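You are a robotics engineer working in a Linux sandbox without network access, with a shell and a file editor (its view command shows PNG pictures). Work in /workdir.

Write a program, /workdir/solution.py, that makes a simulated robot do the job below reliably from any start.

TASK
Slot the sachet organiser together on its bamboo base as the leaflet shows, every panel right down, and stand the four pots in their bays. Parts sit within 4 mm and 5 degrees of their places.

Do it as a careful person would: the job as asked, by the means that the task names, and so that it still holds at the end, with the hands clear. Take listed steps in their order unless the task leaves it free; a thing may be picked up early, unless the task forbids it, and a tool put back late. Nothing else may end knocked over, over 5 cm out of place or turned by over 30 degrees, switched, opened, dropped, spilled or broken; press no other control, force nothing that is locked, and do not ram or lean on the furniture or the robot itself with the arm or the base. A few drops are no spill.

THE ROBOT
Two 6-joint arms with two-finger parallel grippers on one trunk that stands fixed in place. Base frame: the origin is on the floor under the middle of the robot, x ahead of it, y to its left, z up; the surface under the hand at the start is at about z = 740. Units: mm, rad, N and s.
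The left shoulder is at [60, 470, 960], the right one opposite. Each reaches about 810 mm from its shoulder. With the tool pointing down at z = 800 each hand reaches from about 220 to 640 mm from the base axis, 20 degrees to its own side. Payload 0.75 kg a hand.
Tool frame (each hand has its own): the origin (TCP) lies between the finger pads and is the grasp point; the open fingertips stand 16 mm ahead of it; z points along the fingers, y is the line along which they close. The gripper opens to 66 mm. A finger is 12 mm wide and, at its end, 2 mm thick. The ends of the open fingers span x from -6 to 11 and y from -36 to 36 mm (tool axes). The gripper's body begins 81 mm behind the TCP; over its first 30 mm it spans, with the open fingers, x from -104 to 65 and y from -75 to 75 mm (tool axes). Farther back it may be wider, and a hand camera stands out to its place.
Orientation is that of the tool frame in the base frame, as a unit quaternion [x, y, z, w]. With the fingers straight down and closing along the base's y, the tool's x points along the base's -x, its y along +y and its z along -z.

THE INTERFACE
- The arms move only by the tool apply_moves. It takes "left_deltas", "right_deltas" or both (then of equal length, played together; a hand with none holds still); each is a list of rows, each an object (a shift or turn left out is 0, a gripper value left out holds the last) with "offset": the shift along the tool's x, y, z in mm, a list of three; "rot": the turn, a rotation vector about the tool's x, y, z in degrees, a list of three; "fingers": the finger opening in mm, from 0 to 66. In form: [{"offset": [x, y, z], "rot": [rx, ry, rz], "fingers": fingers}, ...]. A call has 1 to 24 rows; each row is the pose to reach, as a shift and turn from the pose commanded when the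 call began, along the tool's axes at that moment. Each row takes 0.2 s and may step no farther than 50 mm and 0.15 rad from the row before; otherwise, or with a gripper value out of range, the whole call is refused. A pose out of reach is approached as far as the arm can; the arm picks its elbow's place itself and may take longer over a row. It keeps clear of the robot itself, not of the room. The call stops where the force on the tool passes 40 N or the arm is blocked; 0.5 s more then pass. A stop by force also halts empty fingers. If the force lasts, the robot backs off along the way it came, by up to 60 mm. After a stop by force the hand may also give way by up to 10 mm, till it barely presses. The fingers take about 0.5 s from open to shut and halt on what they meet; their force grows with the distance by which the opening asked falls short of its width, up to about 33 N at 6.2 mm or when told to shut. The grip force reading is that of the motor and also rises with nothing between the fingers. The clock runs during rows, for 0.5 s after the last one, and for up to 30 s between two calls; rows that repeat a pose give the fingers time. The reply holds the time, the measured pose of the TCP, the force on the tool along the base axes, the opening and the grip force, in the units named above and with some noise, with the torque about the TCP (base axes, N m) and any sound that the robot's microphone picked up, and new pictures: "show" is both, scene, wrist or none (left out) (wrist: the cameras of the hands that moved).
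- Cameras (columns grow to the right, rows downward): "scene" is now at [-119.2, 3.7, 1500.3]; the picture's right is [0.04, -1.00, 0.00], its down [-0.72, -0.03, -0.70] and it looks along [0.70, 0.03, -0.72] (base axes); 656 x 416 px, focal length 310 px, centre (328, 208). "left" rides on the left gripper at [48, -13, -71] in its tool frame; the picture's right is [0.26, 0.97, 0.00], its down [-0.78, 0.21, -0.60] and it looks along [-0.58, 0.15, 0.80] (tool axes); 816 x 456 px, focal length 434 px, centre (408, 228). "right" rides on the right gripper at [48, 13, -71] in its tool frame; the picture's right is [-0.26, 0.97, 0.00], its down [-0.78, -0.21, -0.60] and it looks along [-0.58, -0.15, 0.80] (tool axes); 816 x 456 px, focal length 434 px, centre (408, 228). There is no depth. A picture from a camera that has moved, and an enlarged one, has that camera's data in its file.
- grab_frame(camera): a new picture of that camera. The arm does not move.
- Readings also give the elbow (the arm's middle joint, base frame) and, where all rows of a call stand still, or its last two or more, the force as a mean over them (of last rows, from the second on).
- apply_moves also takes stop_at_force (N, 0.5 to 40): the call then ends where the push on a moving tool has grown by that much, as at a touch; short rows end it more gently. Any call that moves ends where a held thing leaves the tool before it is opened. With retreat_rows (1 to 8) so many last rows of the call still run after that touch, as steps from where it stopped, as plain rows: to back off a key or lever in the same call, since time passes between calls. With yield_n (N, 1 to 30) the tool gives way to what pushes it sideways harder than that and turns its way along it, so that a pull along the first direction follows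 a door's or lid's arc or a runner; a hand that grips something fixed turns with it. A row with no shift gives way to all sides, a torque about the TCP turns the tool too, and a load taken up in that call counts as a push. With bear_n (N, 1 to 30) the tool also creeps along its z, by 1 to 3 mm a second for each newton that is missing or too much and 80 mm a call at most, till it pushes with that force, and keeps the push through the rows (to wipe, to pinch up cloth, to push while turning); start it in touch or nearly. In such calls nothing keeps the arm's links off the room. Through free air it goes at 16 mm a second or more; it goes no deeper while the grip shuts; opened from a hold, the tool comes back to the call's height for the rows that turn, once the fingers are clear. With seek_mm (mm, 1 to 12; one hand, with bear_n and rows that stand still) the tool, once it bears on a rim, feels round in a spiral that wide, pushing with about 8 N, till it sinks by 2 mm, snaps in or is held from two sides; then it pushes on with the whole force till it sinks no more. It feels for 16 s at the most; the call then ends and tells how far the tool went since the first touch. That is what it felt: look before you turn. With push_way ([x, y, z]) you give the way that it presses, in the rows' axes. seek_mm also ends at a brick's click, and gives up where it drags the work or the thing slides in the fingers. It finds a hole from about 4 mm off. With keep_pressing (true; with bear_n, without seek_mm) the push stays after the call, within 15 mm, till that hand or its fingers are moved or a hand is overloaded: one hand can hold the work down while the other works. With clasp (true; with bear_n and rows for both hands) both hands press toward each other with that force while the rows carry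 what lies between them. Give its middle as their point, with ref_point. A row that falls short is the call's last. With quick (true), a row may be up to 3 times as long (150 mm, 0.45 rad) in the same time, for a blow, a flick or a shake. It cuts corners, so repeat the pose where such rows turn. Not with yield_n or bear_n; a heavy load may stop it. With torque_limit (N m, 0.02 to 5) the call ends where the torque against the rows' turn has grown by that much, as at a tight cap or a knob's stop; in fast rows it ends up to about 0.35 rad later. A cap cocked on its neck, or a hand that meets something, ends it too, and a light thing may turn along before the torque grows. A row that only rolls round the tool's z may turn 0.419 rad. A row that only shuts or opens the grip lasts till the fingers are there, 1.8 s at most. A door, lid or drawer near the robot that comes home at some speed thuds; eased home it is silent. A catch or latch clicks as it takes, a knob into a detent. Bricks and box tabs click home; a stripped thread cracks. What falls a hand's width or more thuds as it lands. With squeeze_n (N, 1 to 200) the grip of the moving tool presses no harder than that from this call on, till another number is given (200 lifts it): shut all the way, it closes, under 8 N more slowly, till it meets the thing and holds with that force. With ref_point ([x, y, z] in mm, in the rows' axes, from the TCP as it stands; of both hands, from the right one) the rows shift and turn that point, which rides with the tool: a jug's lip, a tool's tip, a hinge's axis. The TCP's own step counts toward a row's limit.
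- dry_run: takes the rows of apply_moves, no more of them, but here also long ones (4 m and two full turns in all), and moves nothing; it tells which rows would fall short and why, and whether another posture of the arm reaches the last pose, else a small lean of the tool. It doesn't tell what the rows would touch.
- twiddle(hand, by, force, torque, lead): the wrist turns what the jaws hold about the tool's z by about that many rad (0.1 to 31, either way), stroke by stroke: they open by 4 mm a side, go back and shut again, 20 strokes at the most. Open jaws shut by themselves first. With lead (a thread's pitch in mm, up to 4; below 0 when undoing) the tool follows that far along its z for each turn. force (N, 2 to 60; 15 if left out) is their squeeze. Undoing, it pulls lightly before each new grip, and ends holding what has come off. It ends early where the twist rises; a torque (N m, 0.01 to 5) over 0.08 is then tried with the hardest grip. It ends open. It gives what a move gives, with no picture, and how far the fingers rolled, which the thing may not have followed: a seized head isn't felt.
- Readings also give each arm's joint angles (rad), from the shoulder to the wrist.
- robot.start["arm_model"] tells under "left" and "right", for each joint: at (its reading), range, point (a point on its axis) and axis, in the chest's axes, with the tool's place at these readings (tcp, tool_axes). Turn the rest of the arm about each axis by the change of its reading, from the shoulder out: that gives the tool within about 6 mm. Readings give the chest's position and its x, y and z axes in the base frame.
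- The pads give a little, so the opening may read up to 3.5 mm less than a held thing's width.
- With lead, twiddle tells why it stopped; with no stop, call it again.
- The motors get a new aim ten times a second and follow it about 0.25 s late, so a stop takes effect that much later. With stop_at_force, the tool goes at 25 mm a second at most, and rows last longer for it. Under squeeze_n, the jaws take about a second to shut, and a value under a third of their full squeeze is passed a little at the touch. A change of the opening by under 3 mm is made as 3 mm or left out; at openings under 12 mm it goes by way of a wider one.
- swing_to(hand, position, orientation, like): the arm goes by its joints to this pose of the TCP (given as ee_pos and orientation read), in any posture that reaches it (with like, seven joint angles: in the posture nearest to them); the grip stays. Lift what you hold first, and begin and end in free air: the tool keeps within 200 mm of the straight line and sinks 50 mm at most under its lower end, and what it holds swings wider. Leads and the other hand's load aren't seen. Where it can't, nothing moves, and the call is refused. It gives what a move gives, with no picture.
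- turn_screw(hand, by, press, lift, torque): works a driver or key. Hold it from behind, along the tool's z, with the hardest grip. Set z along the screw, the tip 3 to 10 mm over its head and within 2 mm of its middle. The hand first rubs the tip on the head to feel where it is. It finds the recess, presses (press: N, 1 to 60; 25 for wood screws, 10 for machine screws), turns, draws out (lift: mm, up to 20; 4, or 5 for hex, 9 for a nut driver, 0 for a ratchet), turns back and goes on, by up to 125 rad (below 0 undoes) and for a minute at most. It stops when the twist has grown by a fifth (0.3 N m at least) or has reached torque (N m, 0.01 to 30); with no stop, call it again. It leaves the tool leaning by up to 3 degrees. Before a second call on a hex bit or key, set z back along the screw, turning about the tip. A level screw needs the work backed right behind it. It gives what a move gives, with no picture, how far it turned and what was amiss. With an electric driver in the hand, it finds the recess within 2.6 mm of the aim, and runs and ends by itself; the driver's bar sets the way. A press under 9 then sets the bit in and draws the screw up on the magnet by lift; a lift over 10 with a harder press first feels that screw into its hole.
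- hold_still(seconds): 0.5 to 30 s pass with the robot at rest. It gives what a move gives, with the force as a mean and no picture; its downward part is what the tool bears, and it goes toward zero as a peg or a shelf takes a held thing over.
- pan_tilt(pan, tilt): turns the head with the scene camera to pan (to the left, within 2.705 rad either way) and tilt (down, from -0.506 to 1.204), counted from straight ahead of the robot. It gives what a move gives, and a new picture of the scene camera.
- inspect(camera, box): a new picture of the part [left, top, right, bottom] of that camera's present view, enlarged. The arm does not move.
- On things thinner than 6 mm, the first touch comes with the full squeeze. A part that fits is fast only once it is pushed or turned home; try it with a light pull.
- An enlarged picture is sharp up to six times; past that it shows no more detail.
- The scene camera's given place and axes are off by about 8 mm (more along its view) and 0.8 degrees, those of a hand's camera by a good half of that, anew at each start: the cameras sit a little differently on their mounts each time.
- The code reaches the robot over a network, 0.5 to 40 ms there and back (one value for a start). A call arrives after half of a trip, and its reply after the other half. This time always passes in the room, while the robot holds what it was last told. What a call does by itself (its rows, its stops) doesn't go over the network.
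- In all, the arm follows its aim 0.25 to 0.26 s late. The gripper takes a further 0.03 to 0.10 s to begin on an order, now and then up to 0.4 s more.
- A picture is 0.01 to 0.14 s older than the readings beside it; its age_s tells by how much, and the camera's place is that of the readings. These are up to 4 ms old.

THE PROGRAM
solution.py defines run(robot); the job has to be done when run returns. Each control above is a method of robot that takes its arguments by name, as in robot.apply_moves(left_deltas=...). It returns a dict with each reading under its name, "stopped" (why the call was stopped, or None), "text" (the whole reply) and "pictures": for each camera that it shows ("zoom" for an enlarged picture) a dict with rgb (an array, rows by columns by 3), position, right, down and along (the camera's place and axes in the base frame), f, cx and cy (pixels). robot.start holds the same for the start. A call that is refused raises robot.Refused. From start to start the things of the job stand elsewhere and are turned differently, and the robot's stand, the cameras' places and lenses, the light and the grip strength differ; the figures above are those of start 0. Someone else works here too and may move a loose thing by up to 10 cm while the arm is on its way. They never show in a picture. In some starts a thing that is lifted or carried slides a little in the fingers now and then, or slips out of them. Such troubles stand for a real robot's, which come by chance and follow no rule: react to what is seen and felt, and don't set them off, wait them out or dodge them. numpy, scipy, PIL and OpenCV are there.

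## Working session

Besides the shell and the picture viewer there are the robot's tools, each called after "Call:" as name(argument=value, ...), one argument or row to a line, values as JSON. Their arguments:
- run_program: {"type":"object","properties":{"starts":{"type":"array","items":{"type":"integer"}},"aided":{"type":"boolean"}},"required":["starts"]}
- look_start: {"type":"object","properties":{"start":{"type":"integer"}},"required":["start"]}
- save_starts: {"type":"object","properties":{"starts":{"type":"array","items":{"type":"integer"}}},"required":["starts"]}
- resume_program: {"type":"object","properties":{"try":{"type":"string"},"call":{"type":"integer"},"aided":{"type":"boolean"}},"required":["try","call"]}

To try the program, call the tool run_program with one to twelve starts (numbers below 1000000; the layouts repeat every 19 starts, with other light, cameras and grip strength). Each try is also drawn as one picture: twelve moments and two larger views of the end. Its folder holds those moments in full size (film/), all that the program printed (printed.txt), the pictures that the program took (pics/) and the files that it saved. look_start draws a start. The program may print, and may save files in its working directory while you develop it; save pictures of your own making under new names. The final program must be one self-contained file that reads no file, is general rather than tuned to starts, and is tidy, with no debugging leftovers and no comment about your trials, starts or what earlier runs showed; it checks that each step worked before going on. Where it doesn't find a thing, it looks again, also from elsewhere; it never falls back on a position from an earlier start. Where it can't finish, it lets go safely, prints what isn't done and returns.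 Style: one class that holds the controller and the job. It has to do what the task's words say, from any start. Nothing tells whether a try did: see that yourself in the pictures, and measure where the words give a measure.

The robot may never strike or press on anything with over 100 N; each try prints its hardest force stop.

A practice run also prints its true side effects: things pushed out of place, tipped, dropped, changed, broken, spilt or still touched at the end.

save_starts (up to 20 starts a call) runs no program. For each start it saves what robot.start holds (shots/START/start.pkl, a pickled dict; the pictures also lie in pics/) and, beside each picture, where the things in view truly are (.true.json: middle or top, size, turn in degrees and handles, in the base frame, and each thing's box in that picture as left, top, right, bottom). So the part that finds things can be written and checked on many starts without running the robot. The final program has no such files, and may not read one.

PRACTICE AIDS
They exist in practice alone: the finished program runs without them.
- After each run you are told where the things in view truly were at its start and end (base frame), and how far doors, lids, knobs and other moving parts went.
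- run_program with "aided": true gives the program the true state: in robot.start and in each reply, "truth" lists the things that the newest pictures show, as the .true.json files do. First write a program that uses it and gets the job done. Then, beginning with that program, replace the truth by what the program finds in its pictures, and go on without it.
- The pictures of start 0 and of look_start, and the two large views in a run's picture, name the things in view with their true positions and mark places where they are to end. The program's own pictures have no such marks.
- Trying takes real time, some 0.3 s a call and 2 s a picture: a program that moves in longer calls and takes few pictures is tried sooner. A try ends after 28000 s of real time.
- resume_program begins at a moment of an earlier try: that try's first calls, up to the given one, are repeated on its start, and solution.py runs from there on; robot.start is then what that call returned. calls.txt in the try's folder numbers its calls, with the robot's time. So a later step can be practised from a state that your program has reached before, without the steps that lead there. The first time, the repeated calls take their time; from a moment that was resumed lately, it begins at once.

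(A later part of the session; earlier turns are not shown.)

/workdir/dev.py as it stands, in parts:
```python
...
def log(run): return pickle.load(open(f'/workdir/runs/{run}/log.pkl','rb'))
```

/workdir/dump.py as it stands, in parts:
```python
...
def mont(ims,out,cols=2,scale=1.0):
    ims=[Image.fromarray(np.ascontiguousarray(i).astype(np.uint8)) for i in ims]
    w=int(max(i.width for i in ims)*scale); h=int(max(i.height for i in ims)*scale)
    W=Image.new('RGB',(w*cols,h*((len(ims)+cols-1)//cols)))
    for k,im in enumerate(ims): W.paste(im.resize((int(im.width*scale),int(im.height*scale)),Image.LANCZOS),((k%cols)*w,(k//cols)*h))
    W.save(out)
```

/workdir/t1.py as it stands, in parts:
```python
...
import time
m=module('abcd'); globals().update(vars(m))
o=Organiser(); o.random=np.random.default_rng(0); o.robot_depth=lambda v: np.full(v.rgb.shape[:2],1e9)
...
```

```bash
cd /workdir && cat src/*.py
```

```text
"""Slots the sachet organiser together on its bamboo base and stands the four pots in their bays.

The program keeps a model of the table and the parts and fits its edges to the pictures. The same
fits calibrate the arms, whose readings are some degrees off. The base is drawn to where both arms
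reach it, and every part is aligned over its place by two cameras before it is lowered.
Lengths are in mm, poses are 4 x 4 matrices, and a twist is (shift, rotation vector).
"""
from itertools import permutations, product
from types import SimpleNamespace as Record

import cv2
import numpy as np
from scipy.spatial.transform import Rotation

HANDS = ("left", "right")
OTHER = {"left": "right", "right": "left"}
SIDE = {"left": 1, "right": -1}
TABLE_Z = 740.0
TABLE_SIZE = (1200.0, 700.0)

# The parts. A panel's x runs along it, y through it and z up from the edge that rests on the base.
PITCH = 62.0
PANEL = 4.0
BASE_SIZE = (296.0, 168.0, 18.0)
GROOVE = (4.6, 111.0)
TAB = (110.0, 14.0, 3.0)
SLOT = (5.3, 2.4, 4.0)
DIVIDER = Record(length=152.0, front=40.0, back=97.0)
WALL_LENGTH = 276.0
WALLS = {"tall": (92.0, PITCH), "low": (69.0, 0.0), "notched": (46.0, -PITCH)}
NOTCH = (31.0, 22.0, 11.0)
POT = Record(width=55.0, height=118.0, radius=5.0, wall=2.5)
POT_COLOURS = ("yellow", "green", "blue", "red")
DIVIDER_HOLDER = Record(size=(190.0, 130.0, 18.0), pitch=38.0)
WALL_HOLDER = Record(size=(125.0, 290.0, 16.0), pitch=40.0, floor=4.0)
LEAFLET = Record(width=420.0, height=297.0, lean=27.0)

# Colours as (log R/G, log B/G) in neutral light.
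CHROMA = {"table": (-0.18, 0.12), "bamboo": (0.3, -0.7), "grey": (0.0, 0.0), "red": (1.2, -0.1),
          "green": (-0.7, -0.6), "blue": (-0.5, 0.7), "yellow": (0.25, -1.5)}

# The gripper's fingers in the tool frame, for the finger on the +y side with its pad at y = 0.
FINGER = Record(tip=16.0, near=6.0, far=-6.0, thick=2.0, spread_near=0.33, spread_far=0.33, wedge=0.5)


def pose(x=0.0, y=0.0, z=0.0, yaw=0.0, pitch=0.0, roll=0.0):
    """A pose from a place and turns about z, then y, then x, in degrees."""
    T = np.eye(4)
    T[:3, :3] = Rotation.from_euler("ZYX", [yaw, pitch, roll], degrees=True).as_matrix()
    T[:3, 3] = x, y, z
    return T


def from_twist(twist):
    T = np.eye(4)
    T[:3, :3] = Rotation.from_rotvec(twist[3:]).as_matrix()
    T[:3, 3] = twist[:3]
    return T


def to_twist(T):
    return np.r_[T[:3, 3], Rotation.from_matrix(T[:3, :3]).as_rotvec()]


def inverse(T):
    out = np.eye(4)
    out[:3, :3] = T[:3, :3].T
    out[:3, 3] = -T[:3, :3].T @ T[:3, 3]
    return out


def transform(T, points):
    return np.asarray(points, float) @ T[:3, :3].T + T[:3, 3]


def shifted(T, shift):
    """The pose T moved along the world's axes."""
    out = T.copy()
    out[:3, 3] += shift
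    return out


def heading(T):
    return np.degrees(np.arctan2(T[1, 0], T[0, 0]))


def spread(x=0.0, y=0.0, z=0.0, roll=0.0, pitch=0.0, yaw=0.0):
    """Twists of one standard deviation, as columns; angles in degrees."""
    sigma = np.r_[x, y, z, np.radians([roll, pitch, yaw])]
    return np.diag(sigma)[:, sigma > 0]


def rectangle(length, width, radius=0.0, centre=(0.0, 0.0)):
    """An anticlockwise outline, with rounded corners if a radius is given."""
    points = []
    for k, (sx, sy) in enumerate(((1, 1), (-1, 1), (-1, -1), (1, -1))):
        for a in np.radians(90 * k + np.linspace(0, 90, 7 if radius else 1)):
            points.append((sx * (length / 2 - radius) + radius * np.cos(a),
                           sy * (width / 2 - radius) + radius * np.sin(a)))
    return np.array(points) + centre


class Organiser:
    """The controller and the job."""

    # ------------------------------------------------------------------ shapes

    @staticmethod
    def edge(a, b, inner, outer, marking=False, step=1.0):
        """Samples of the edge from a to b between two faces with the given normals."""
        a, b = np.array(a, float), np.array(b, float)
        length = np.linalg.norm(b - a)
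        count = max(1, int((length - 1.6) / step))
        along = 0.5 + (np.arange(count) - (count - 1) / 2) * step / length
        row = np.r_[(b - a) / length, inner, outer, marking]
        return np.c_[a + along[:, None] * (b - a), np.tile(row, (count, 1))]

    def rim(self, outline, z, up, marking=False, shortest=3.0):
        """The edges round a flat face whose material lies on the left of the outline."""
        edges = []
        for a, b in zip(outline, np.roll(outline, -1, axis=0)):
            d = b - a
            if np.hypot(*d) >= shortest:
                side = np.array([d[1], -d[0], 0]) / np.hypot(*d)
                edges.append(self.edge([*a, z], [*b, z], [0, 0, up], side, marking))
        return edges

    def posts(self, outline, low, high):
        """The upright edges of a prism."""
        d = np.roll(outline, -1, axis=0) - outline
        side = np.c_[d[:, 1], -d[:, 0], np.zeros(len(d))] / np.hypot(*d.T)[:, None]
        return [self.edge([*p, low], [*p, high], side[k - 1], side[k]) for k, p in enumerate(outline)]

    @staticmethod
    def prism(outline, low, high, edges, colour, frame=np.eye(4)):
        """A shape: its edge samples, and a raster of its outline to tell what it hides."""
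        corner = outline.min(axis=0)
        raster = np.zeros((np.ptp(outline, axis=0)[::-1] * 2 + 2).astype(int), np.uint8)
        cv2.fillPoly(raster, [np.round((outline - corner) * 2).astype(np.int32)], 1)
        e, R = np.vstack(edges), frame[:3, :3]
        corners = np.vstack([np.c_[outline, np.full(len(outline), z)] for z in (low, high)])
        return Record(points=transform(frame, e[:, :3]), tangent=e[:, 3:6] @ R.T, inner=e[:, 6:9] @ R.T,
                      outer=e[:, 9:12] @ R.T, marking=e[:, 12] > 0, colour=colour, frame=frame, raster=raster,
                      low=np.r_[corner, low], high=np.r_[outline.max(axis=0), high],
                      corners=transform(frame, corners))

    def panel_shape(self, outline):
        outline = np.array(outline, float)
        edges = self.rim(outline, PANEL / 2, 1) + self.rim(outline, -PANEL / 2, -1)
        return self.prism(outline, -PANEL / 2, PANEL / 2, edges, "black", pose(roll=90))

    @staticmethod
    def divider_top(x):
        return DIVIDER.front + (DIVIDER.back - DIVIDER.front) * (x / DIVIDER.length + 0.5)

    def divider_shape(self):
        end, tab, depth, cut = DIVIDER.length / 2, TAB[0] / 2, TAB[1], TAB[2]
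        half, flare, mouth = SLOT[0] / 2, SLOT[1], SLOT[2]
        top = self.divider_top
        outline = [(-end, 0), (-tab, 0), (-tab, cut - depth), (cut - tab, -depth), (tab - cut, -depth),
                   (tab, cut - depth), (tab, 0), (end, 0), (end, top(end))]
        for height, x in WALLS.values():
            floor = height / 2 - 0.5
            outline += [(x + half + flare, top(x + half + flare)), (x + half, top(x + half) - mouth),
                        (x + half, floor), (x - half, floor),
                        (x - half, top(x - half) - mouth), (x - half - flare, top(x - half - flare))]
        return self.panel_shape(outline + [(-end, top(-end))])

    def wall_shape(self, kind):
        end, height = WALL_LENGTH / 2, WALLS[kind][0]
        half, flare, mouth = SLOT[0] / 2, SLOT[1], SLOT[2]
        outline = [(-end, 0)]
        for x in np.arange(-2, 3) * PITCH:
            outline += [(x - half - flare, 0), (x - half, mouth), (x - half, height / 2 + 0.5),
                        (x + half, height / 2 + 0.5), (x + half, mouth), (x + half + flare, 0)]
        outline += [(end, 0), (end, height)]
        if kind == "notched":
            width, depth, radius = NOTCH
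            for x in np.arange(1.5, -2, -1) * PITCH:
                round_end = rectangle(width, 2 * depth, radius, (x, height))[:13:-1]
                outline += [(x + width / 2, height), *round_end, (x - width / 2, height)]
        return self.panel_shape(outline + [(-end, height)])

    def block_shape(self, size, colour, grooves=()):
        """A board whose origin is the middle of its top."""
        outline = rectangle(*size[:2])
        edges = self.rim(outline, 0, 1, marking=colour == "bamboo") + self.posts(outline, -size[2], 0)
        edges += self.rim(outline, -size[2], -1)
        for groove in grooves:
            edges += self.rim(groove[::-1], 0, 1, marking=True)
        return self.prism(outline, -size[2], 0, edges, colour)

    def pot_shape(self, colour):
        outline = rectangle(POT.width, POT.width, POT.radius)
        edges = self.rim(outline, POT.height, 1) + self.rim(outline, 0, -1) + self.posts(outline, 4, POT.height - 2)
        return self.prism(outline, 0, POT.height, edges, colour)

    def finger_shape(self, side):
        """The outline of a fingertip as the hand's own camera sees it."""
        f = FINGER
        near, far = np.array([f.near, 0, f.tip]), np.array([f.far, 0, f.tip])
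        outside = near + [0, side * f.thick, 0]
        pad, flank = [0, -side, 0], [1, 0, f.spread_near]
        edges = [self.edge(near, far, pad, [0, 0, 1], True),
                 self.edge(far, far - 40 * np.array([f.spread_far, 0, 1]), pad, [-1, 0, f.spread_far], True),
                 self.edge(outside, outside + 25 * np.array([f.spread_near, side * f.wedge, -1]),
                           flank, [0, side, f.wedge], True)]
        return self.prism(rectangle(1, 1), 0, 0, edges, "black")

    # ------------------------------------------------------------------ the scene graph

    @staticmethod
    def node(name, T=np.eye(4), parent=None, shape=None):
        return Record(name=name, T=T.copy(), parent=parent, shape=shape)

    def place_of(self, node):
        return node.T if node.parent is None else self.place_of(node.parent) @ node.T

    def attach(self, node, parent):
        """Makes a node ride on another one from where it now is."""
        T = self.place_of(node)
        node.parent, node.T = parent, T if parent is None else inverse(self.place_of(parent)) @ T

    @staticmethod
    def rides_on(node, ancestor):
        while node is not None and node is not ancestor:
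            node = node.parent
        return node is not None

    # ------------------------------------------------------------------ fitting the model to pictures

    def as_view(self, picture, camera):
        rgb = cv2.GaussianBlur(np.asarray(picture["rgb"], np.float32), (0, 0), 0.7)
        return Record(rgb=rgb, camera=camera, f=picture["f"], centre=np.array([picture["cx"], picture["cy"]]),
                      size=np.array(rgb.shape[1::-1]))

    @staticmethod
    def camera_pose(picture):
        T = np.eye(4)
        T[:3, :3] = Rotation.from_matrix(np.array([picture[k] for k in ("right", "down", "along")]).T).as_matrix()
        T[:3, 3] = picture["position"]
        return T

    def project(self, view, points):
        """Pixels and depths of points in the world."""
        p = transform(inverse(self.place_of(view.camera)), points)
        depth = np.maximum(p[..., 2], 1.0)
        return view.centre + view.f * p[..., :2] / depth[..., None], depth

    def hidden_by(self, thing, eye, points):
        """Which of the points the thing hides from the eye."""
        shape = thing.shape
        to_local = inverse(self.place_of(thing) @ shape.frame)
        start, ray = transform(to_local, points), (eye - points) @ to_local[:3, :3].T
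        ray = ray / np.linalg.norm(ray, axis=1)[:, None] + 1e-9
        a, b = (shape.low + 0.1 - start) / ray, (shape.high - 0.1 - start) / ray
        enter, leave = np.maximum(np.minimum(a, b).max(axis=1), 1.2), np.maximum(a, b).min(axis=1)
        hidden = leave > enter
        if hidden.any():
            t = enter[hidden, None] + np.linspace(0.1, 0.9, 5) * (leave - enter)[hidden, None]
            cell = (start[hidden, None, :2] + t[..., None] * ray[hidden, None, :2] - shape.low[:2]) * 2 + 0.5
            hidden[hidden] = shape.raster[cell[..., 1].astype(int), cell[..., 0].astype(int)].sum(axis=1) > 1
        return hidden

    def visible_edges(self, view, thing, robot_depth):
        """The thing's edge samples that the view shows, with their outward normals in the picture."""
        shape, T = thing.shape, self.place_of(thing)
        eye = self.place_of(view.camera)[:3, 3]
        ray = shape.points - transform(inverse(T), eye)
        ray /= np.linalg.norm(ray, axis=1)[:, None]
        inner, outer = -(ray * shape.inner).sum(axis=1), -(ray * shape.outer).sum(axis=1)
        outline = (inner > 0) != (outer > 0)
        crease = (np.minimum(inner, outer) > 0.03) & (shape.colour == "black")
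        points = transform(T, shape.points)
        pixel, depth = self.project(view, points)
        keep = np.where(shape.marking, inner > 0, outline | crease) & (depth > 20)
        keep &= ((pixel > 4) & (pixel < view.size - 4)).all(axis=1)
        tangent = self.project(view, points + shape.tangent @ T[:3, :3].T)[0] - pixel
        scale = np.linalg.norm(tangent, axis=1) + 1e-9
        stride = np.maximum(1, np.round(5 / scale)).astype(int)
        index = np.flatnonzero(keep & (np.arange(len(keep)) % stride == 0) & (scale > 0.15 * view.f / depth))
        if thing.name != "finger":
            cell = pixel[index].astype(int)
            index = index[depth[index] < robot_depth[cell[:, 1], cell[:, 0]]]
            for other in self.things:
                if len(index):
                    index = index[~self.hidden_by(other, eye, points[index])]
        tangent = tangent[index] / scale[index, None]
        normal = np.c_[tangent[:, 1], -tangent[:, 0]]
        away = np.where((inner[index] > outer[index])[:, None] | shape.marking[index, None],
                        shape.outer[index], shape.inner[index])
        facing = np.where((inner[index] > outer[index])[:, None] | shape.marking[index, None],
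                          shape.inner[index], shape.outer[index])
        off_face = away - facing * (away * facing).sum(axis=1)[:, None]
        outward = self.project(view, points[index] + off_face @ T[:3, :3].T)[0] - pixel[index]
        normal *= np.sign((normal * outward).sum(axis=1))[:, None]
        return Record(thing=thing, view=view, points=points[index], pixel=pixel[index], depth=depth[index],
                      normal=normal, crease=~(outline | shape.marking)[index])

    @staticmethod
    def chroma(rgb):
        rgb = rgb + 8.0
        return np.log(np.stack([rgb[..., 0], rgb[..., 2]], axis=-1) / rgb[..., 1:2])

    def likeness(self, rgb, colour):
        """A measure that falls by about 1 or more across an outline from a thing of that colour."""
        if colour == "black":
            return -2.0 * np.log(rgb.mean(axis=-1) + 12)
        if colour == "bamboo":
            return (rgb[..., 0] - rgb[..., 2]) / 25
        chroma = self.chroma(rgb)
        if colour == "grey":
            return (chroma[..., 0] - chroma[..., 1]) / 0.15
        return -np.linalg.norm(chroma - 1.3 * np.array(CHROMA[colour]), axis=-1) / 0.25

    def find_edges(self, edges, reach, count=5):
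        """For each sample, the likeliest edges in the picture along its normal: offsets and weights."""
        steps = np.arange(-reach - 4, reach + 5)
        line = edges.pixel[:, None] + steps[:, None] * edges.normal[:, None] - 0.5
        profile = 0
        for side in (-1.5, 0, 1.5):
            at = (line + side * edges.normal[:, None, ::-1] * [1, -1]).astype(np.float32)
            profile = profile + cv2.remap(edges.view.rgb, at, None, cv2.INTER_LINEAR,
                                          borderMode=cv2.BORDER_REPLICATE) / 3
        slope = np.linalg.norm(profile[:, 2:] - profile[:, :-2], axis=-1)[:, 2:-2]
        before, here, after = slope[:, :-2], slope[:, 1:-1], slope[:, 2:]
        like = self.likeness(profile, edges.thing.shape.colour)
        fall = like[:, 2:-6] - like[:, 6:-2]
        if edges.thing.shape.colour == "black":
            sense = np.clip(np.abs(fall), 0, 1) * np.where(edges.crease[:, None] | (fall < 0), 0.5, 1)
        else:
            sense = np.clip(fall, 0, 1)
        weight = sense * here ** 2 / (here ** 2 + 12 ** 2) * ((here > before) & (here >= after))
        offset = steps[4:-4] + 0.5 * (before - after) / np.minimum(before - 2 * here + after, -1e-6)
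        best = np.argsort(-weight * (1 - 0.3 * np.abs(steps[4:-4]) / reach), axis=1)[:, :count]
        return np.take_along_axis(offset, best, 1), np.take_along_axis(weight, best, 1)

    def edge_jacobian(self, edges, free):
        """How far each sample moves along its normal, in pixels, for each free twist."""
        view = edges.view
        R = self.place_of(view.camera)[:3, :3]
        inward = -((edges.pixel - view.centre) * edges.normal).sum(axis=1)
        gradient = np.c_[view.f * edges.normal, inward] / edges.depth[:, None] @ R.T
        blocks = []
        for node, basis in free:
            sign = self.rides_on(edges.thing, node) - self.rides_on(view.camera, node)
            T = self.place_of(node)
            moment = np.cross(edges.points - T[:3, 3], gradient)
            blocks.append(sign * np.c_[gradient @ T[:3, :3], moment @ T[:3, :3]] @ basis)
        return np.hstack(blocks)

    @staticmethod
    def settle_edges(jacobian, offset, weight, noise, share, guesses, total, widths):
        """Moves each guess to the nearest edges through narrowing windows; returns the best one."""
        unit = np.eye(len(total))
        for width in widths:
            variance = noise ** 2 + width ** 2
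            gap = offset - (guesses @ jacobian.T)[..., None]
            pull = weight * np.exp(-0.5 * gap ** 2 / variance[:, None])
            found = pull.sum(axis=2)
            target = (pull * gap).sum(axis=2) / (found + 1e-9)
            w = share * found / (found + 0.12) / variance
            information = (jacobian.T * w[:, None, :]) @ jacobian + unit
            score = (share * np.log1p(found / 0.12)).sum(axis=1) - 0.5 * ((guesses + total) ** 2).sum(axis=1)
            force = (w * target) @ jacobian - guesses - total
            guesses = guesses + np.linalg.solve(information, force[..., None])[..., 0]
        best = np.argmax(score)
        return guesses[best], information[best], score[best]

    def fit(self, views, things, free, guesses=24):
        """Moves the free nodes, each within its spread, until the things' edges lie on the pictures' edges.

        Returns for each thing the share and number of its samples that found an edge, and for
        each free node the covariance of its twist.
        """
        ends = np.cumsum([0] + [basis.shape[1] for _, basis in free])
        total, information, result = np.zeros(ends[-1]), np.eye(ends[-1]), Record(seen={}, cov={}, score=0.0)
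        robot_depth = [self.robot_depth(view) for view in views]
        for turn in range(3):
            groups = [self.visible_edges(view, thing, depth)
                      for view, depth in zip(views, robot_depth) for thing in things]
            groups = [g for g in groups if len(g.depth) > 3]
            if not groups:
                break
            for g in groups:
                g.jacobian = self.edge_jacobian(g, free)
                g.doubt = np.linalg.norm(g.jacobian, axis=1) * (1, 0.15, 0.04)[turn]
                g.offset, g.weight = self.find_edges(g, int(np.clip(3 * g.doubt.max(), 6, 110)))
                g.noise = np.hypot(0.55, 0.12 * g.view.f / g.depth)
                g.share = np.full(len(g.depth), min(1, 50 / len(g.depth)))
            jacobian, doubt, *data = (np.concatenate([getattr(g, key) for g in groups])
                                      for key in ("jacobian", "doubt", "offset", "weight", "noise", "share"))
            starts = self.random.normal(size=((guesses, guesses // 3 + 1, 1)[turn], ends[-1])) * (1, 0.15, 0)[turn]
            starts[0] = 0
            widths = [doubt * k for k in (0.5, 0.35, 0.25, 0.15, 0.1, 0.05, 0.02, 0, 0, 0)]
            step, information, result.score = self.settle_edges(jacobian, *data, starts, total, widths)
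            total += step
            for (node, basis), a, b in zip(free, ends, ends[1:]):
                node.T = node.T @ from_twist(basis @ step[a:b])
            for g in groups:
                gap = np.abs(g.offset - (g.jacobian @ step)[:, None])
                g.found = ((gap < 2 * g.noise[:, None]) & (g.weight > 0.15)).any(axis=1)
        result.groups = groups
        for thing in things:
            found = np.concatenate([[]] + [g.found[~g.crease] for g in groups if g.thing is thing])
            result.seen[id(thing)] = Record(share=found.mean() if len(found) else 0.0, count=len(found))
        covariance = np.linalg.inv(information)
        for (node, basis), a, b in zip(free, ends, ends[1:]):
            result.cov[id(node)] = basis @ covariance[a:b, a:b] @ basis.T
        return result
```

```bash
cd /workdir && cat lib0.py kin.py lay.py dump.py mont.py; python3 lay.py
```

```text
import numpy as np, pickle, os, time
from scipy.spatial.transform import Rotation as Rot
np.set_printoptions(precision=2,suppress=True,linewidth=200)
def down(yaw=0,pitch=0,roll=0):
    return Rot.from_euler('z',yaw,degrees=True).as_matrix()@Rot.from_euler('y',-pitch,degrees=True).as_matrix()@Rot.from_euler('x',roll,degrees=True).as_matrix()@np.diag([-1.,1,-1])
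class B:
    def __init__(s,robot):
        s.robot=robot; s.r=robot.start; s.log=[]
        s.cmd={h:s.pose(h) for h in('left','right')}
        s.truth=robot.start.get('truth')
        s.rec('start',s.r)
    def rec(s,tag,r):
        d={k:v for k,v in r.items() if k not in('text',)}
        d['tag']=tag; d['cmd']={h:(c[0].copy(),c[1].copy()) for h,c in s.cmd.items()}
        s.log.append(d)
    def save(s):
        pickle.dump(s.log,open('log.pkl','wb'))
    def pose(s,h):
        return np.array(s.r[h+'_ee_pos'],float),Rot.from_quat(s.r[h+'_orientation']).as_matrix()
    def swing(s,h,p,R,tag='swing'):
        s.r=s.robot.swing_to(hand=h,position=[float(x) for x in p],orientation=[float(x) for x in Rot.from_matrix(R).as_quat()])
        s.cmd[h]=(np.array(p,float),R); s.rec(tag,s.r)
    def move(s,h,p=None,R=None,f=None,step=40,rstep=0.13,hold=0,tag='move',**kw):
        p0,R0=s.cmd[h]
        p=p0 if p is None else np.array(p,float); R=R0 if R is None else R
        d=R0.T@(p-p0); w=Rot.from_matrix(R0.T@R).as_rotvec()
        n=int(max(1,np.ceil(np.linalg.norm(d)/step),np.ceil(np.linalg.norm(w)/rstep)))
        if n+hold>24:
            s.move(h,(p0+p)/2,R0@Rot.from_rotvec(w/2).as_matrix(),f,step,rstep,0)
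            return s.move(h,p,R,f,step,rstep,hold,tag,**kw)
        rows=[]
        for k in list(range(1,n+1))+[n]*hold:
            row={'offset':[float(x) for x in d*k/n],'rot':[float(x) for x in np.degrees(w*k/n)]}
            if f is not None: row['fingers']=f
            rows.append(row)
        s.r=s.robot.apply_moves(**{h+'_deltas':rows},**kw)
        s.cmd[h]=(p,R)
        if s.r['stopped']:
            print('STOPPED',s.r['stopped']); s.cmd[h]=s.pose(h)
        s.rec(tag,s.r)
        return s.r
    def show(s,h,tag=''):
        p,R=s.pose(h); pc,Rc=s.cmd[h]
        print(tag,'t',s.r['time_s'],'p',p,'err',p-pc,'rot',np.degrees(Rot.from_matrix(R@Rc.T).as_rotvec()),'F',s.r[h+'_contact_force'],'gap',s.r[h+'_finger_gap'],s.r[h+'_grasp_force'])
    def grab(s,cam,tag='grab'):
        r=s.robot.grab_frame(camera=cam); d=dict(s.r); d.update(r); s.rec(tag,d); return r['pictures'][cam]
    def zoom(s,cam,box,tag='zoom'):
        r=s.robot.inspect(camera=cam,box=[int(b) for b in box]); d=dict(s.r); d.update(r); d['cam']=cam; s.rec(tag,d); return r['pictures']['zoom']
    def T(s,name):
        return [t for t in s.truth if t['name']==name]
def px(p,P):
    d=np.array(P,float)-p['position']; z=d@p['along']
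    return np.stack([p['cx']+p['f']*(d@p['right'])/z,p['cy']+p['f']*(d@p['down'])/z],-1)
import numpy as np
from scipy.spatial.transform import Rotation as Rot
IDX=[0,1,3,4,5,6]
class Kin:
    def __init__(s,m):
        s.at=np.array(m['at'])[IDX]; s.pt=np.array(m['point'])[IDX]+[0,0,960]; s.ax=np.array(m['axis'])[IDX]
        s.ax/=np.linalg.norm(s.ax,axis=1)[:,None]
        s.T0=np.eye(4); s.T0[:3,:3]=Rot.from_matrix(np.array(m['tool_axes']).T).as_matrix(); s.T0[:3,3]=np.array(m['tcp'])+[0,0,960]
    def fk(s,q,jac=False):
        T=np.eye(4); A=[];P=[]
        for i in range(6):
            A.append(T[:3,:3]@s.ax[i]); P.append(T[:3,:3]@s.pt[i]+T[:3,3])
            G=np.eye(4); G[:3,:3]=Rot.from_rotvec(s.ax[i]*(q[i]-s.at[i])).as_matrix(); G[:3,3]=s.pt[i]-G[:3,:3]@s.pt[i]
            T=T@G
        T=T@s.T0
        if jac:
            A=np.array(A);P=np.array(P)
            return T,np.vstack([np.cross(A,T[:3,3]-P).T,A.T])
        return T
    def ik(s,p,R,q):
        q=np.array(q,float)
        for i in range(30):
            T,J=s.fk(q,True); e=np.r_[p-T[:3,3],Rot.from_matrix(R@T[:3,:3].T).as_rotvec()]
            d=np.linalg.solve(J,e); q+=d*min(1,0.3/max(abs(d).max(),1e-9))
            if abs(d).max()<1e-7: break
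        return q
import json,numpy as np
def layout(s):
    T={}
    for c in ['scene','left','right']:
        ts=json.load(open(f'/workdir/shots/{s}/pics/000_{c}.true.json'))['things']
        for n in set(t['name'] for t in ts):
            if n not in T: T[n]=[t for t in ts if t['name']==n]
    return T
if __name__=='__main__':
  SL=np.array([60,470]);SR=np.array([60,-470])
  for s in range(19):
    T=layout(s); b=T['organiser base'][0]; c=np.array(b['centre'][:2]); a=np.radians(b['yaw']); ex=np.array([np.cos(a),np.sin(a)]); ey=np.array([-ex[1],ex[0]])
    d=lambda p:'%3d/%3d'%(np.linalg.norm(p-SL),np.linalg.norm(p-SR))
    print(s,c,b['yaw'],'slots',' '.join(d(c+ex*k*62) for k in range(-2,3)),'| bays',' '.join(d(c+ex*(k+.5)*62+ey*31) for k in range(-2,2)),'| div',d(np.array(T['organiser divider'][-1]['centre'][:2])),'wall',d(np.array(T['notched organiser wall'][0]['centre'][:2])),'pots',*[d(np.array(T[n][0]['centre'][:2])) for n in T if 'pot' in n and n[0] in 'ry'], T.get('leaflet',[{}])[0].get('centre'))
import pickle,sys,numpy as np
from PIL import Image
def pics(run,pred):
    L=pickle.load(open(run+'/log.pkl','rb'))
    return [p['rgb'] for d in L if pred(d['tag']) for p in d.get('pictures',{}).values()]
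def mont(ims,out,cols=2,scale=1.0):
    ims=[Image.fromarray(np.ascontiguousarray(i).astype(np.uint8)) for i in ims]
    w=int(max(i.width for i in ims)*scale); h=int(max(i.height for i in ims)*scale)
    W=Image.new('RGB',(w*cols,h*((len(ims)+cols-1)//cols)))
    for k,im in enumerate(ims): W.paste(im.resize((int(im.width*scale),int(im.height*scale)),Image.LANCZOS),((k%cols)*w,(k//cols)*h))
    W.save(out)
import sys
from PIL import Image
def mont(files,out,cols=2,scale=1.0):
    ims=[Image.open(f).convert('RGB') for f in files]
    w=int(max(i.width for i in ims)*scale); h=int(max(i.height for i in ims)*scale)
    rows=(len(ims)+cols-1)//cols
    W=Image.new('RGB',(w*cols,h*rows))
    for k,im in enumerate(ims):
        W.paste(im.resize((int(im.width*scale),int(im.height*scale)),Image.LANCZOS),((k%cols)*w,(k//cols)*h))
    W.save(out)
if __name__=='__main__':
    mont(sys.argv[4:],sys.argv[1],int(sys.argv[2]),float(sys.argv[3]))
0 [453. 147.] -83.0 slots 427/830 465/780 508/731 555/684 604/640 | bays 470/823 509/775 552/728 598/684 | div 449/922 wall 686/523 pots 555/498 926/430 [727.0, 16.0, 873.0]
1 [477.  36.] -89.0 slots 517/754 558/703 601/655 648/609 697/567 | bays 561/747 601/699 645/653 692/610 | div 447/856 wall 803/524 pots 537/550 1040/513 None
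2 [521.  94.] -78.0 slots 504/811 547/768 594/728 644/691 695/657 | bays 548/812 591/772 638/734 687/700 | div 403/902 wall 773/603 pots 469/636 917/511 None
3 [489. 161.] -94.0 slots 475/872 498/817 528/763 563/710 603/658 | bays 515/859 540/805 571/753 607/702 | div 495/1006 wall 712/616 pots 518/561 893/572 None
4 [492.  23.] -59.0 slots 501/703 561/676 621/655 682/639 742/628 | bays 540/717 599/694 659/676 719/663 | div 399/797 wall 789/447 pots 634/420 1031/542 None
5 [440.  86.] -86.0 slots 453/774 494/723 540/673 588/626 639/581 | bays 497/766 538/717 583/669 632/625 | div 456/896 wall 673/499 pots 506/542 963/558 None
6 [540. 119.] -76.0 slots 505/840 548/798 594/759 643/724 694/692 | bays 549/842 592/803 638/767 686/734 | div 434/906 wall 741/595 pots 556/563 978/644 None
7 [534. 176.] -84.0 slots 491/896 522/848 557/801 597/756 641/714 | bays 533/891 564/845 601/800 641/758 | div 452/966 wall 706/655 pots 428/709 912/626 None
8 [535. 119.] -85.0 slots 516/850 551/802 590/756 633/713 679/672 | bays 559/846 594/800 634/757 677/716 | div 578/979 wall 767/624 pots 570/555 987/611 None
9 [551. 105.] -86.0 slots 539/849 573/801 611/756 653/713 698/673 | bays 581/845 616/799 655/756 697/716 | div 541/956 wall 727/557 pots 582/570 938/554 None
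10 [476.  48.] -91.0 slots 513/766 550/714 592/664 637/616 685/571 | bays 556/757 594/707 636/660 681/615 | div 502/900 wall 736/466 pots 592/489 978/469 None
11 [489.   7.] -83.0 slots 535/728 582/683 631/641 682/602 735/567 | bays 579/727 625/685 674/646 725/610 | div 410/752 wall 752/445 pots 635/428 1040/573 [750.0, 68.0, 873.0]
12 [528.  46.] -78.0 slots 535/775 582/734 631/696 682/662 735/632 | bays 579/778 626/739 674/704 725/673 | div 479/851 wall 755/529 pots 548/546 900/463 None
13 [550. 170.] -84.0 slots 508/900 539/852 574/806 614/762 657/721 | bays 550/895 581/849 618/806 658/764 | div 512/979 wall 704/591 pots 482/683 936/585 None
14 [455. 150.] -90.0 slots 440/842 471/788 508/735 549/683 594/634 | bays 482/830 514/777 551/726 593/677 | div 345/926 wall 656/547 pots 474/581 858/555 [767.0, 173.0, 873.0]
15 [555.  50.] -90.0 slots 576/812 610/764 649/717 690/674 735/633 | bays 619/807 654/761 692/718 734/677 | div 549/887 wall 778/557 pots 554/626 1046/586 None
16 [487. 125.] -99.0 slots 498/845 520/788 548/732 582/677 620/624 | bays 538/829 561/774 591/719 625/666 | div 419/921 wall 711/570 pots 425/639 867/434 [750.0, 173.0, 873.0]
17 [530. 102.] -85.0 slots 520/833 556/785 596/740 640/697 687/657 | bays 563/829 600/784 640/741 684/701 | div 415/891 wall 715/560 pots 586/554 935/592 None
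18 [484. 130.] -89.0 slots 473/837 506/785 543/734 585/685 629/638 | bays 516/828 549/778 587/729 628/682 | div 414/911 wall 697/480 pots 534/527 954/503 [761.0, 186.0, 873.0]
```

```bash
cd /workdir && sed -i "s/globals().update(vars(m))/globals().update({k:v for k,v in vars(m).items() if k[:2]!='__'})/" t1.py && python3 t1.py
```

```text
19 0.5 [ 0.16 -8.23 -7.7  -0.41  0.18 -0.12] [0.99 0.84 0.79 0.93 0.83 0.91 0.95 0.97 0.94 0.98 0.98 0.88 0.79 0.81 0.76]
     [ 0.   0.   0.  -1.2  0.   0.1  0.9  2.2  0.3  0.7 -4.6 -0.2  1.2 -0.5  0.4 -1.9 -3.9  0.5  1.6 -0.9  1.2]
20 0.5 [ 3.93 -4.09 -2.36 -0.06 -0.88 -0.94] [0.97 0.95 1.   0.99 0.81 0.89 0.78 0.8  0.89 0.89 0.95 0.63 0.74 0.76 0.99]
     [ 0.   0.   0.  -0.4 -2.2  0.6 -0.   2.2  0.6 -3.  -3.   0.7 -0.  -0.6  0.8  1.1 -4.7  0.5 -1.4  0.2  0.8]
21 0.5 [-0.41  1.68  7.88  0.2  -0.94  0.73] [1.   0.86 0.95 0.85 0.95 0.97 0.84 0.77 0.94 0.98 0.99 0.81 0.78 0.74 0.71]
     [ 0.   0.   0.  -0.4 -0.5  0.3  0.4  0.2  0.5 -0.  -3.7 -0.5  0.7 -0.6  0.7 -0.5  1.5  1.7  0.5 -0.9 -0.8]
22 0.5 [  1.57  -6.98 -27.58   0.16   0.88   0.52] [0.94 0.86 0.92 0.94 0.89 0.94 0.87 0.87 0.93 0.98 0.97 0.6  0.74 0.82 0.77]
     [ 0.   0.   0.  -1.4 -0.3 -0.2 -0.2  0.5  0.5  4.1 -2.8  0.3 -0.2 -0.   0.1 -0.2  2.1  0.3 -0.4 -0.4  0.2]
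23 0.6 [ -2.51 -11.22  -2.69  -0.76  -0.84   0.39] [1.   0.88 0.97 0.98 0.96 0.96 0.93 0.84 0.94 0.98 0.98 0.81 0.87 0.7  0.9 ]
     [ 0.   0.   0.  -2.   0.4 -0.6  1.   0.  -0.3 -1.5  1.4 -2.1  1.3  0.7 -0.  -0.6 -3.1  0.  -0.7  1.1  0. ]
24 0.6 [-1.95  3.83  9.23  0.3   0.02  0.08] [1.   0.97 0.95 0.99 0.83 0.85 0.9  0.89 0.94 0.99 0.98 0.83 0.66 0.72 0.66]
     [ 0.   0.   0.  -0.4 -1.  -0.4  0.3 -0.1 -0.1 -0.1 -3.1 -0.5  1.3  0.5  0.4  1.  -0.2 -0.2  0.6 -0.1  0. ]
25 0.5 [ -3.5    2.8  -11.73  -0.82  -0.42  -0.27] [0.99 0.99 0.89 0.99 0.98 0.95 0.89 0.94 0.97 0.99 0.97 0.7  0.68 0.67 0.82]
     [ 0.   0.   0.   0.5 -1.6 -0.2  0.6  0.8  0.2 -1.9  2.5  0.  -0.3 -0.7  0.3 -3.4 -1.1 -0.2 -0.4  1.1  0.9]
26 0.5 [  3.89   4.78 -17.24  -0.59   0.56  -0.27] [0.99 0.94 0.97 0.82 0.87 0.93 0.98 0.88 0.77 0.93 0.96 0.61 0.79 0.82 0.6 ]
     [ 0.   0.   0.  -2.   0.1  0.3  0.5  0.5  0.2 -0.4  2.7 -0.  -0.6 -0.3  0.3  1.4  0.3 -0.4 -1.   0.1 -0.3]
27 0.5 [ -1.85 -11.69 -28.03  -0.57   0.4    0.02] [0.96 0.94 0.96 0.95 0.86 0.84 0.9  0.79 0.96 0.98 0.98 0.94 0.84 0.77 0.92]
     [ 0.   0.   0.  -0.9 -0.4  0.6  0.8  1.5 -0.3  3.3 -0.4  0.9 -0.   1.6 -1.2  3.3  0.2  0.6  2.4 -0.1  0.7]
28 0.6 [-3.9  -2.69  4.03 -0.2   0.53 -0.5 ] [1.   0.91 0.93 0.99 0.83 0.84 0.83 0.74 0.95 0.99 0.95 0.73 0.7  0.8  0.77]
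     [ 0.   0.   0.  -1.5  1.7  0.1 -0.4 -0.9 -0.8 -0.8  2.4 -0.7  1.3  1.7 -1.2 -1.9 -1.1 -0.5 -0.5 -1.3  0.7]
```

View /workdir/start0/pics/000_scene.png

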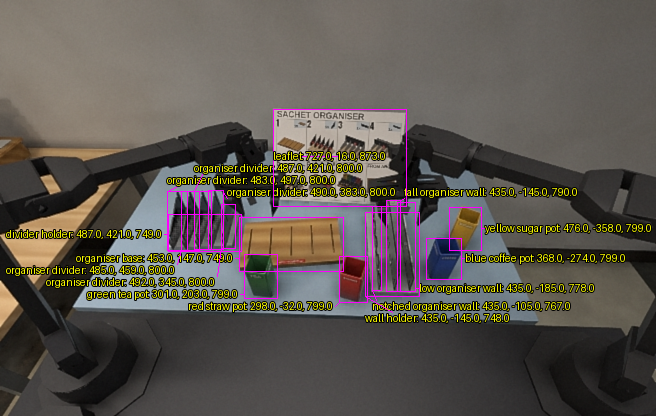

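View /workdir/pics/m1.png

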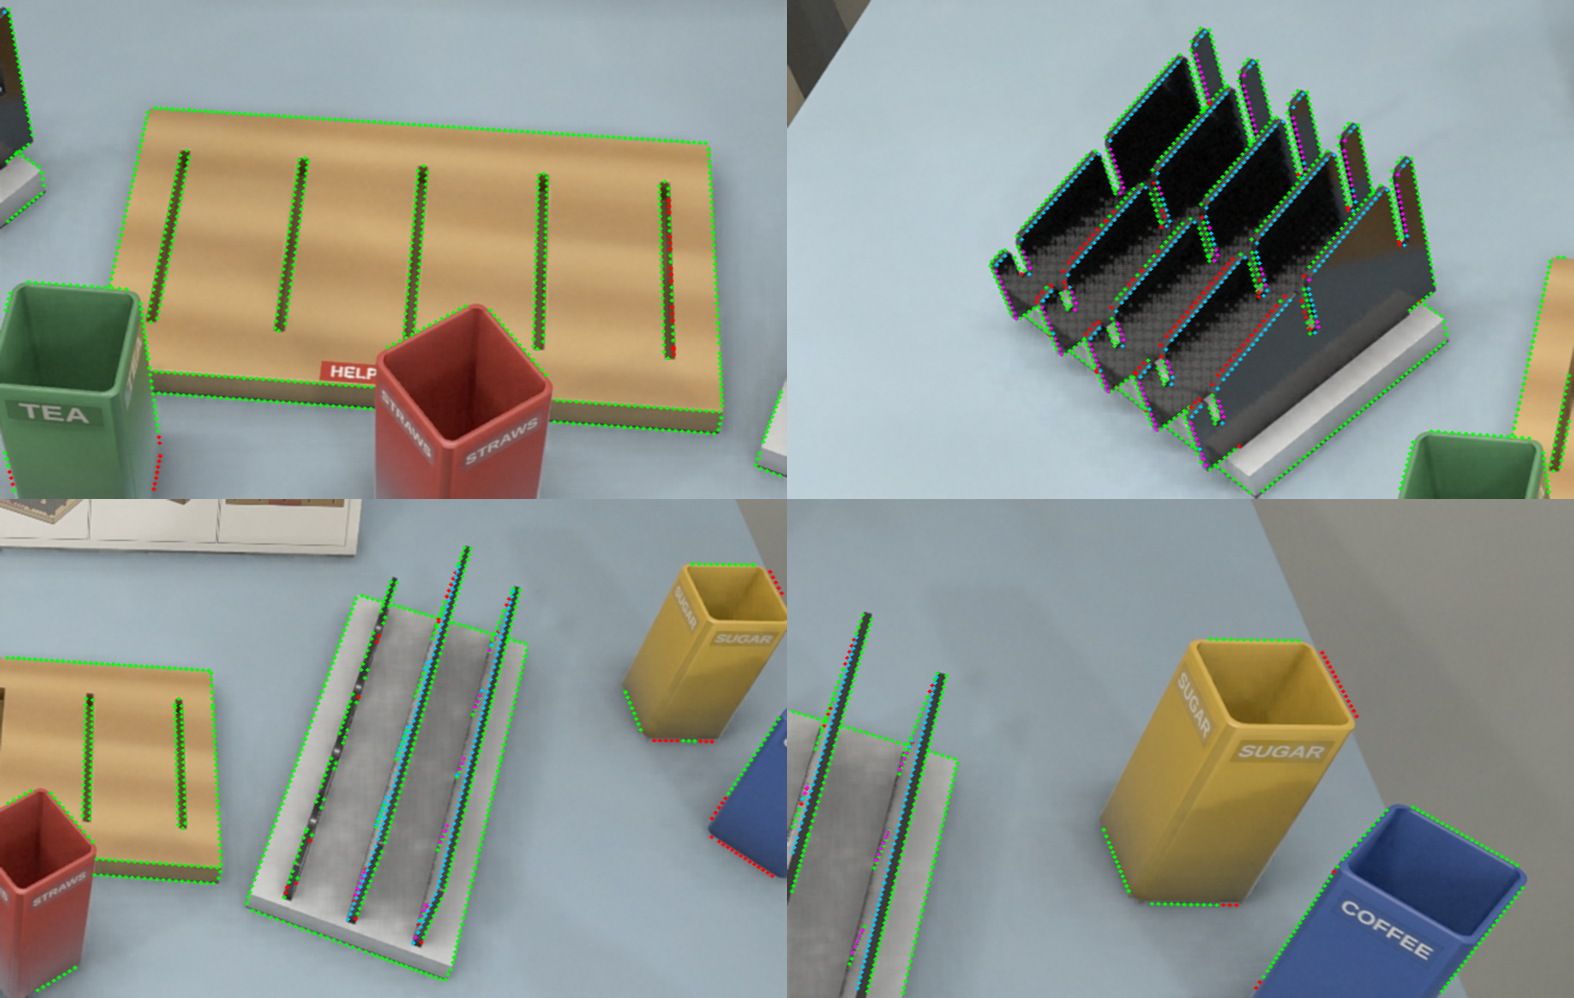

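```bash
cd /workdir && cat > t2.py <<'E'
from dev import *
L=log('009_start0')
print([ (d['tag']) for d in L if 'pictures' in d and d['pictures']][:70])
ims=[]
for d in L:
    if d['tag'] in('fing',):
        for c,p in d['pictures'].items():
            print(c,d[c+'_finger_gap'])
            if c=='left': ims.append((255*(p['rgb']/255.)**0.6).astype(np.uint8))
mont(ims[:4],'pics/m1.png',2,1.0)
print(L[0]['arm_model']['left']); print(L[0].keys()); print({k:v for k,v in L[0]['pictures']['left'].items() if k!='rgb'})
import json; print(json.load(open('shots/0/pics/000_scene.true.json'))['things'][-3:])
E
python3 t2.py
```

```text
['start', 'pt', 'z organiser base', 'z red straw pot', 'z green tea pot', 'z blue coffee pot', 'z yellow sugar pot', 'slow', 'slow', 'slow', 'slow', 'slow', 'slow', 'slow', 'slow', 'slow', 'slow', 'slow', 'slow', 'slow', 'slow', 'slow', 'slow', 'slow', 'slow', 'slow', 'slow', 'slow', 'slow', 'fing', 'fing', 'fing', 'fing', 'zfing', 'slow', 'slow', 'slow', 'slow', 'slow', 'slow', 'slow', 'slow', 'slow', 'slow', 'slow', 'slow', 'slow', 'slow', 'slow', 'slow', 'slow', 'slow', 'slow', 'slow', 'slow', 'slow', 'fing', 'fing', 'fing', 'fing', 'zfing']
left 66.0
left 43.9
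left 26.0
left 8.1
right 66.0
right 43.9
right 26.0
right 8.1
{'at': [0.72274, 0.21031, 0.0, 1.56992, -0.0007, 1.3823, 0.71873], 'range': [[-3.05433, 3.05433], [-1.81514, 1.22173], [0.0, 0.0], [0.03491, 3.10669], [-3.05433, 3.05433], [-1.8326, 2.19911], [-3.05433, 3.05433]], 'point': [[60.0, 470.0, -48.0], [60.0, 470.0, 0.0], [60.0, 470.0, 0.0], [150.7, 390.1, 281.0], [297.4, 260.7, 239.4], [370.8, 196.0, 218.6], [369.1, 197.5, 113.9]], 'axis': [[0.0, 0.0, -1.0], [0.6614, 0.75, 0.0], [0.0, 0.0, 0.0], [0.6614, 0.75, 0.0], [-0.7336, 0.6469, 0.2079], [0.6615, 0.75, 0.0006], [0.0153, -0.0143, 0.9998]], 'slides': [False, False, False, False, False, False, False], 'tcp': [367.8, 198.8, 18.9], 'tool_axes': [[-0.9999, 0.0031, 0.0145], [0.0033, 0.9999, 0.0143], [-0.0145, 0.0143, -0.9998]]}
dict_keys(['stopped', 'time_s', 'left_ee_pos', 'left_orientation', 'left_contact_force', 'left_ft_torque', 'left_finger_gap', 'left_grasp_force', 'left_joint angles', 'left_elbow', 'right_ee_pos', 'right_orientation', 'right_contact_force', 'right_ft_torque', 'right_finger_gap', 'right_grasp_force', 'right_joint angles', 'right_elbow', 'chest position', 'chest axes', 'head pan, tilt', 'truth', 'pictures', 'arm_model', 'tag', 'cmd'])
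{'position': array([ 320.4,  185.2, 1049.7]), 'right': array([-0.25,  0.97,  0.02]), 'down': array([0.79, 0.2 , 0.59]), 'along': array([ 0.56,  0.16, -0.81]), 'f': 434.3, 'cx': 408.0, 'cy': 228.0, 'age_s': 0.032}
[{'name': 'wall holder', 'centre': [435.0, -145.0, 748.0], 'size': [125.0, 290.0, 16.0], 'yaw': -90.0, 'tilt': 0, 'foot_top_z': [740.0, 756.0], 'box': [365, 212, 419, 296]}, {'name': 'divider holder', 'centre': [487.0, 421.0, 749.0], 'size': [190.0, 130.0, 18.0], 'yaw': -86.0, 'tilt': 0, 'foot_top_z': [740.0, 758.0], 'box': [168, 214, 241, 251]}, {'name': 'leaflet', 'centre': [727.0, 16.0, 873.0], 'size': [420.0, 193.0, 265.0], 'yaw': -93.0, 'tilt': 0, 'foot_top_z': [740.0, 1005.0], 'box': [273, 109, 406, 206]}]
```

View /workdir/pics/m1.png

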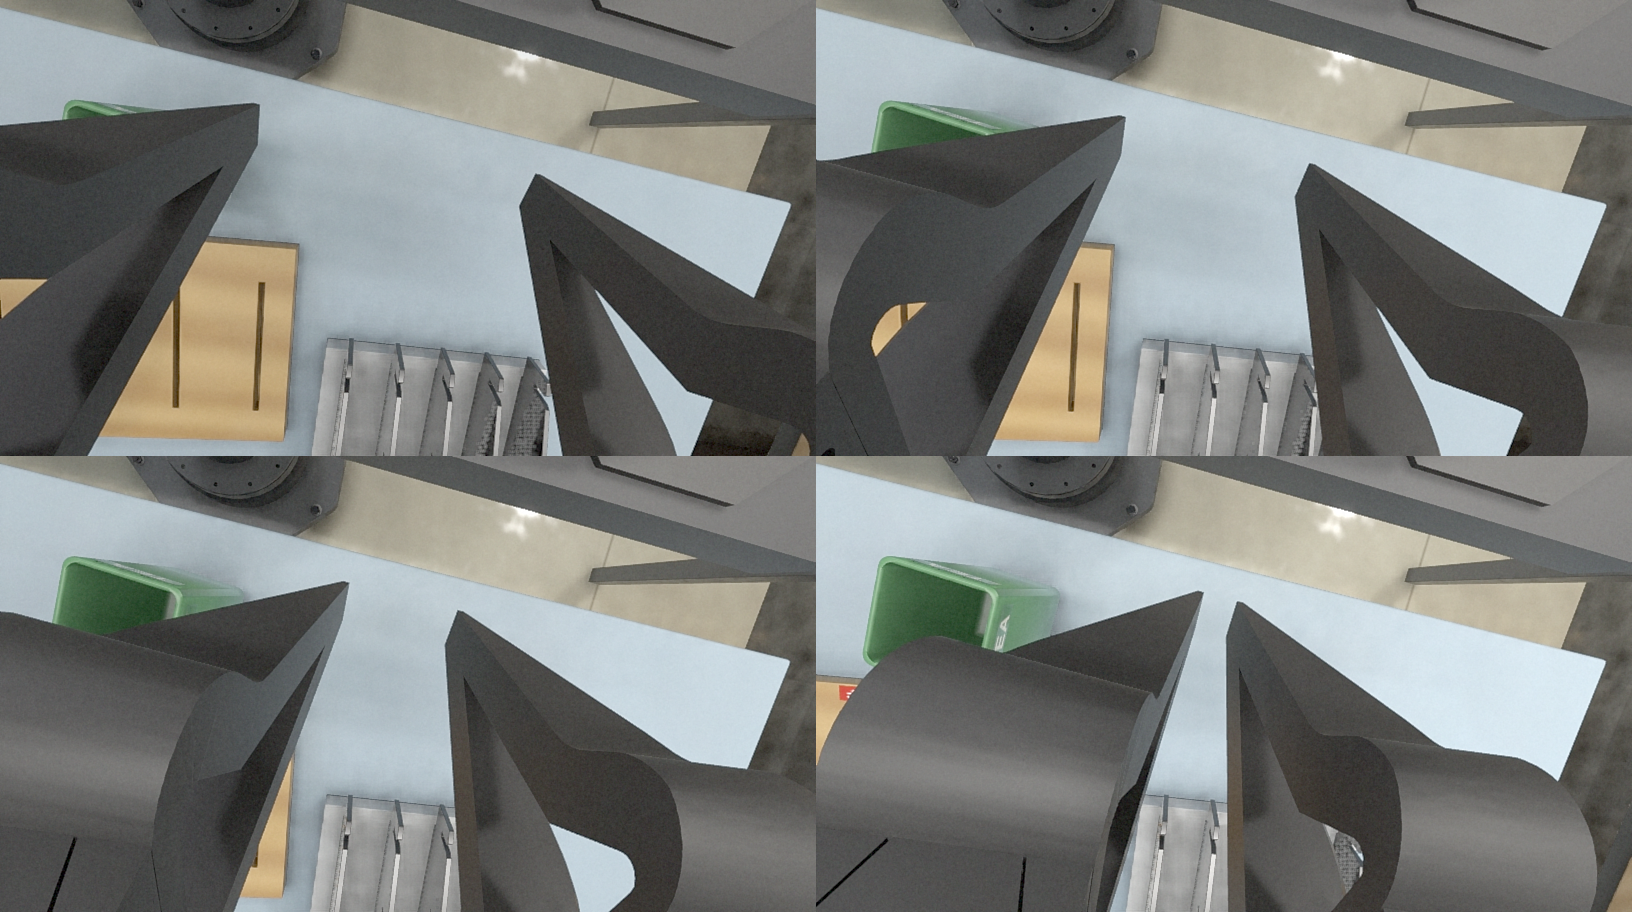

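```bash
cd /workdir && cat > t3.py <<'E'
from dev import *
from scipy.spatial.transform import Rotation as Rot
for run in ['009_start0','009_start1']:
  L=log(run)
  for h in('left','right'):
    d=L[0]; p=d['pictures'][h]; R=Rot.from_quat(d[h+'_orientation']).as_matrix()
    print(h,(R.T@(p['position']-d[h+'_ee_pos'])), np.round(R.T@np.array([p['right'],p['down'],p['along']]).T,4).T.ravel().tolist(),p['f'])
L=log('009_start0'); d=[d for d in L if d['tag']=='fing'][0]; p=d['pictures']['left']; R=Rot.from_quat(d['left_orientation']).as_matrix()
c=R.T@(p['position']-d['left_ee_pos']); Rc=R.T@np.array([p['right'],p['down'],p['along']]).T
def tri(side,obs):
    A=np.zeros((3,3));b=np.zeros(3)
    for g,(u,v) in obs.items():
        r=Rc@np.array([(u-408)/p['f'],(v-228)/p['f'],1]); r/=np.linalg.norm(r); o=c-[0,side*g/2,0]
        P=np.eye(3)-np.outer(r,r); A+=P;b+=P@o
    return np.linalg.solve(A,b)
print('R tip near',tri(1,{66:(537,174),43.9:(494,164),26:(458,155),8.1:(422,146)}))
print('R tip far',tri(1,{66:(520,205),43.9:(479,197),26:(445,189),8.1:(411,180)}))
print('L tip near',tri(-1,{66:(259,104),43.9:(309,117),26:(348,126),8.1:(387,136)}))
print('L tip far',tri(-1,{66:(258,144),43.9:(306,153)}))
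print('R concave',tri(1,{66:(718,320),43.9:(639,305),26:(575,292),8.1:(519,279)}))
print('R flank end',tri(1,{66:(756,297),43.9:(746,316),26:(690,305),8.1:(630,291)}))
print('R bump',tri(1,{43.9:(772,410),26:(682,392),8.1:(585,372)}))
print('L concave',tri(-1,{66:(65,184),43.9:(180,206),26:(262,225),8.1:(340,242)}))
print('L bump top',tri(-1,{26:(0,155),8.1:(125,181)}))
E
python3 t3.py
```

```text
left [ 48.34 -12.7  -70.31] [0.2573, 0.9664, 0.0006, -0.7762, 0.2069, -0.5955, -0.5756, 0.1528, 0.8033] 434.3
right [ 47.47  13.05 -70.35] [-0.2563, 0.9665, 0.0013, -0.7766, -0.2051, -0.5958, -0.5755, -0.1536, 0.8032] 434.3
left [ 47.74 -12.28 -70.4 ] [0.2565, 0.9665, 0.0017, -0.7756, 0.207, -0.5963, -0.5767, 0.1517, 0.8028] 434.3
right [ 47.98  12.2  -70.42] [-0.2559, 0.9667, 0.0006, -0.7755, -0.2049, -0.597, -0.5771, -0.1533, 0.8022] 434.3
R tip near [ 5.42 -2.63 21.78]
R tip far [-4.5  -2.6  22.47]
L tip near [ 5.44 -2.89 22.74]
L tip far [-3.84 -2.42 22.4 ]
R concave [ 15.14   5.27 -30.71]
R flank end [  9.04  31.04 -19.23]
R bump [ 22.25   4.31 -49.41]
L concave [ 16.12  -8.54 -31.26]
L bump top [ 25.1  -26.28 -40.41]
```

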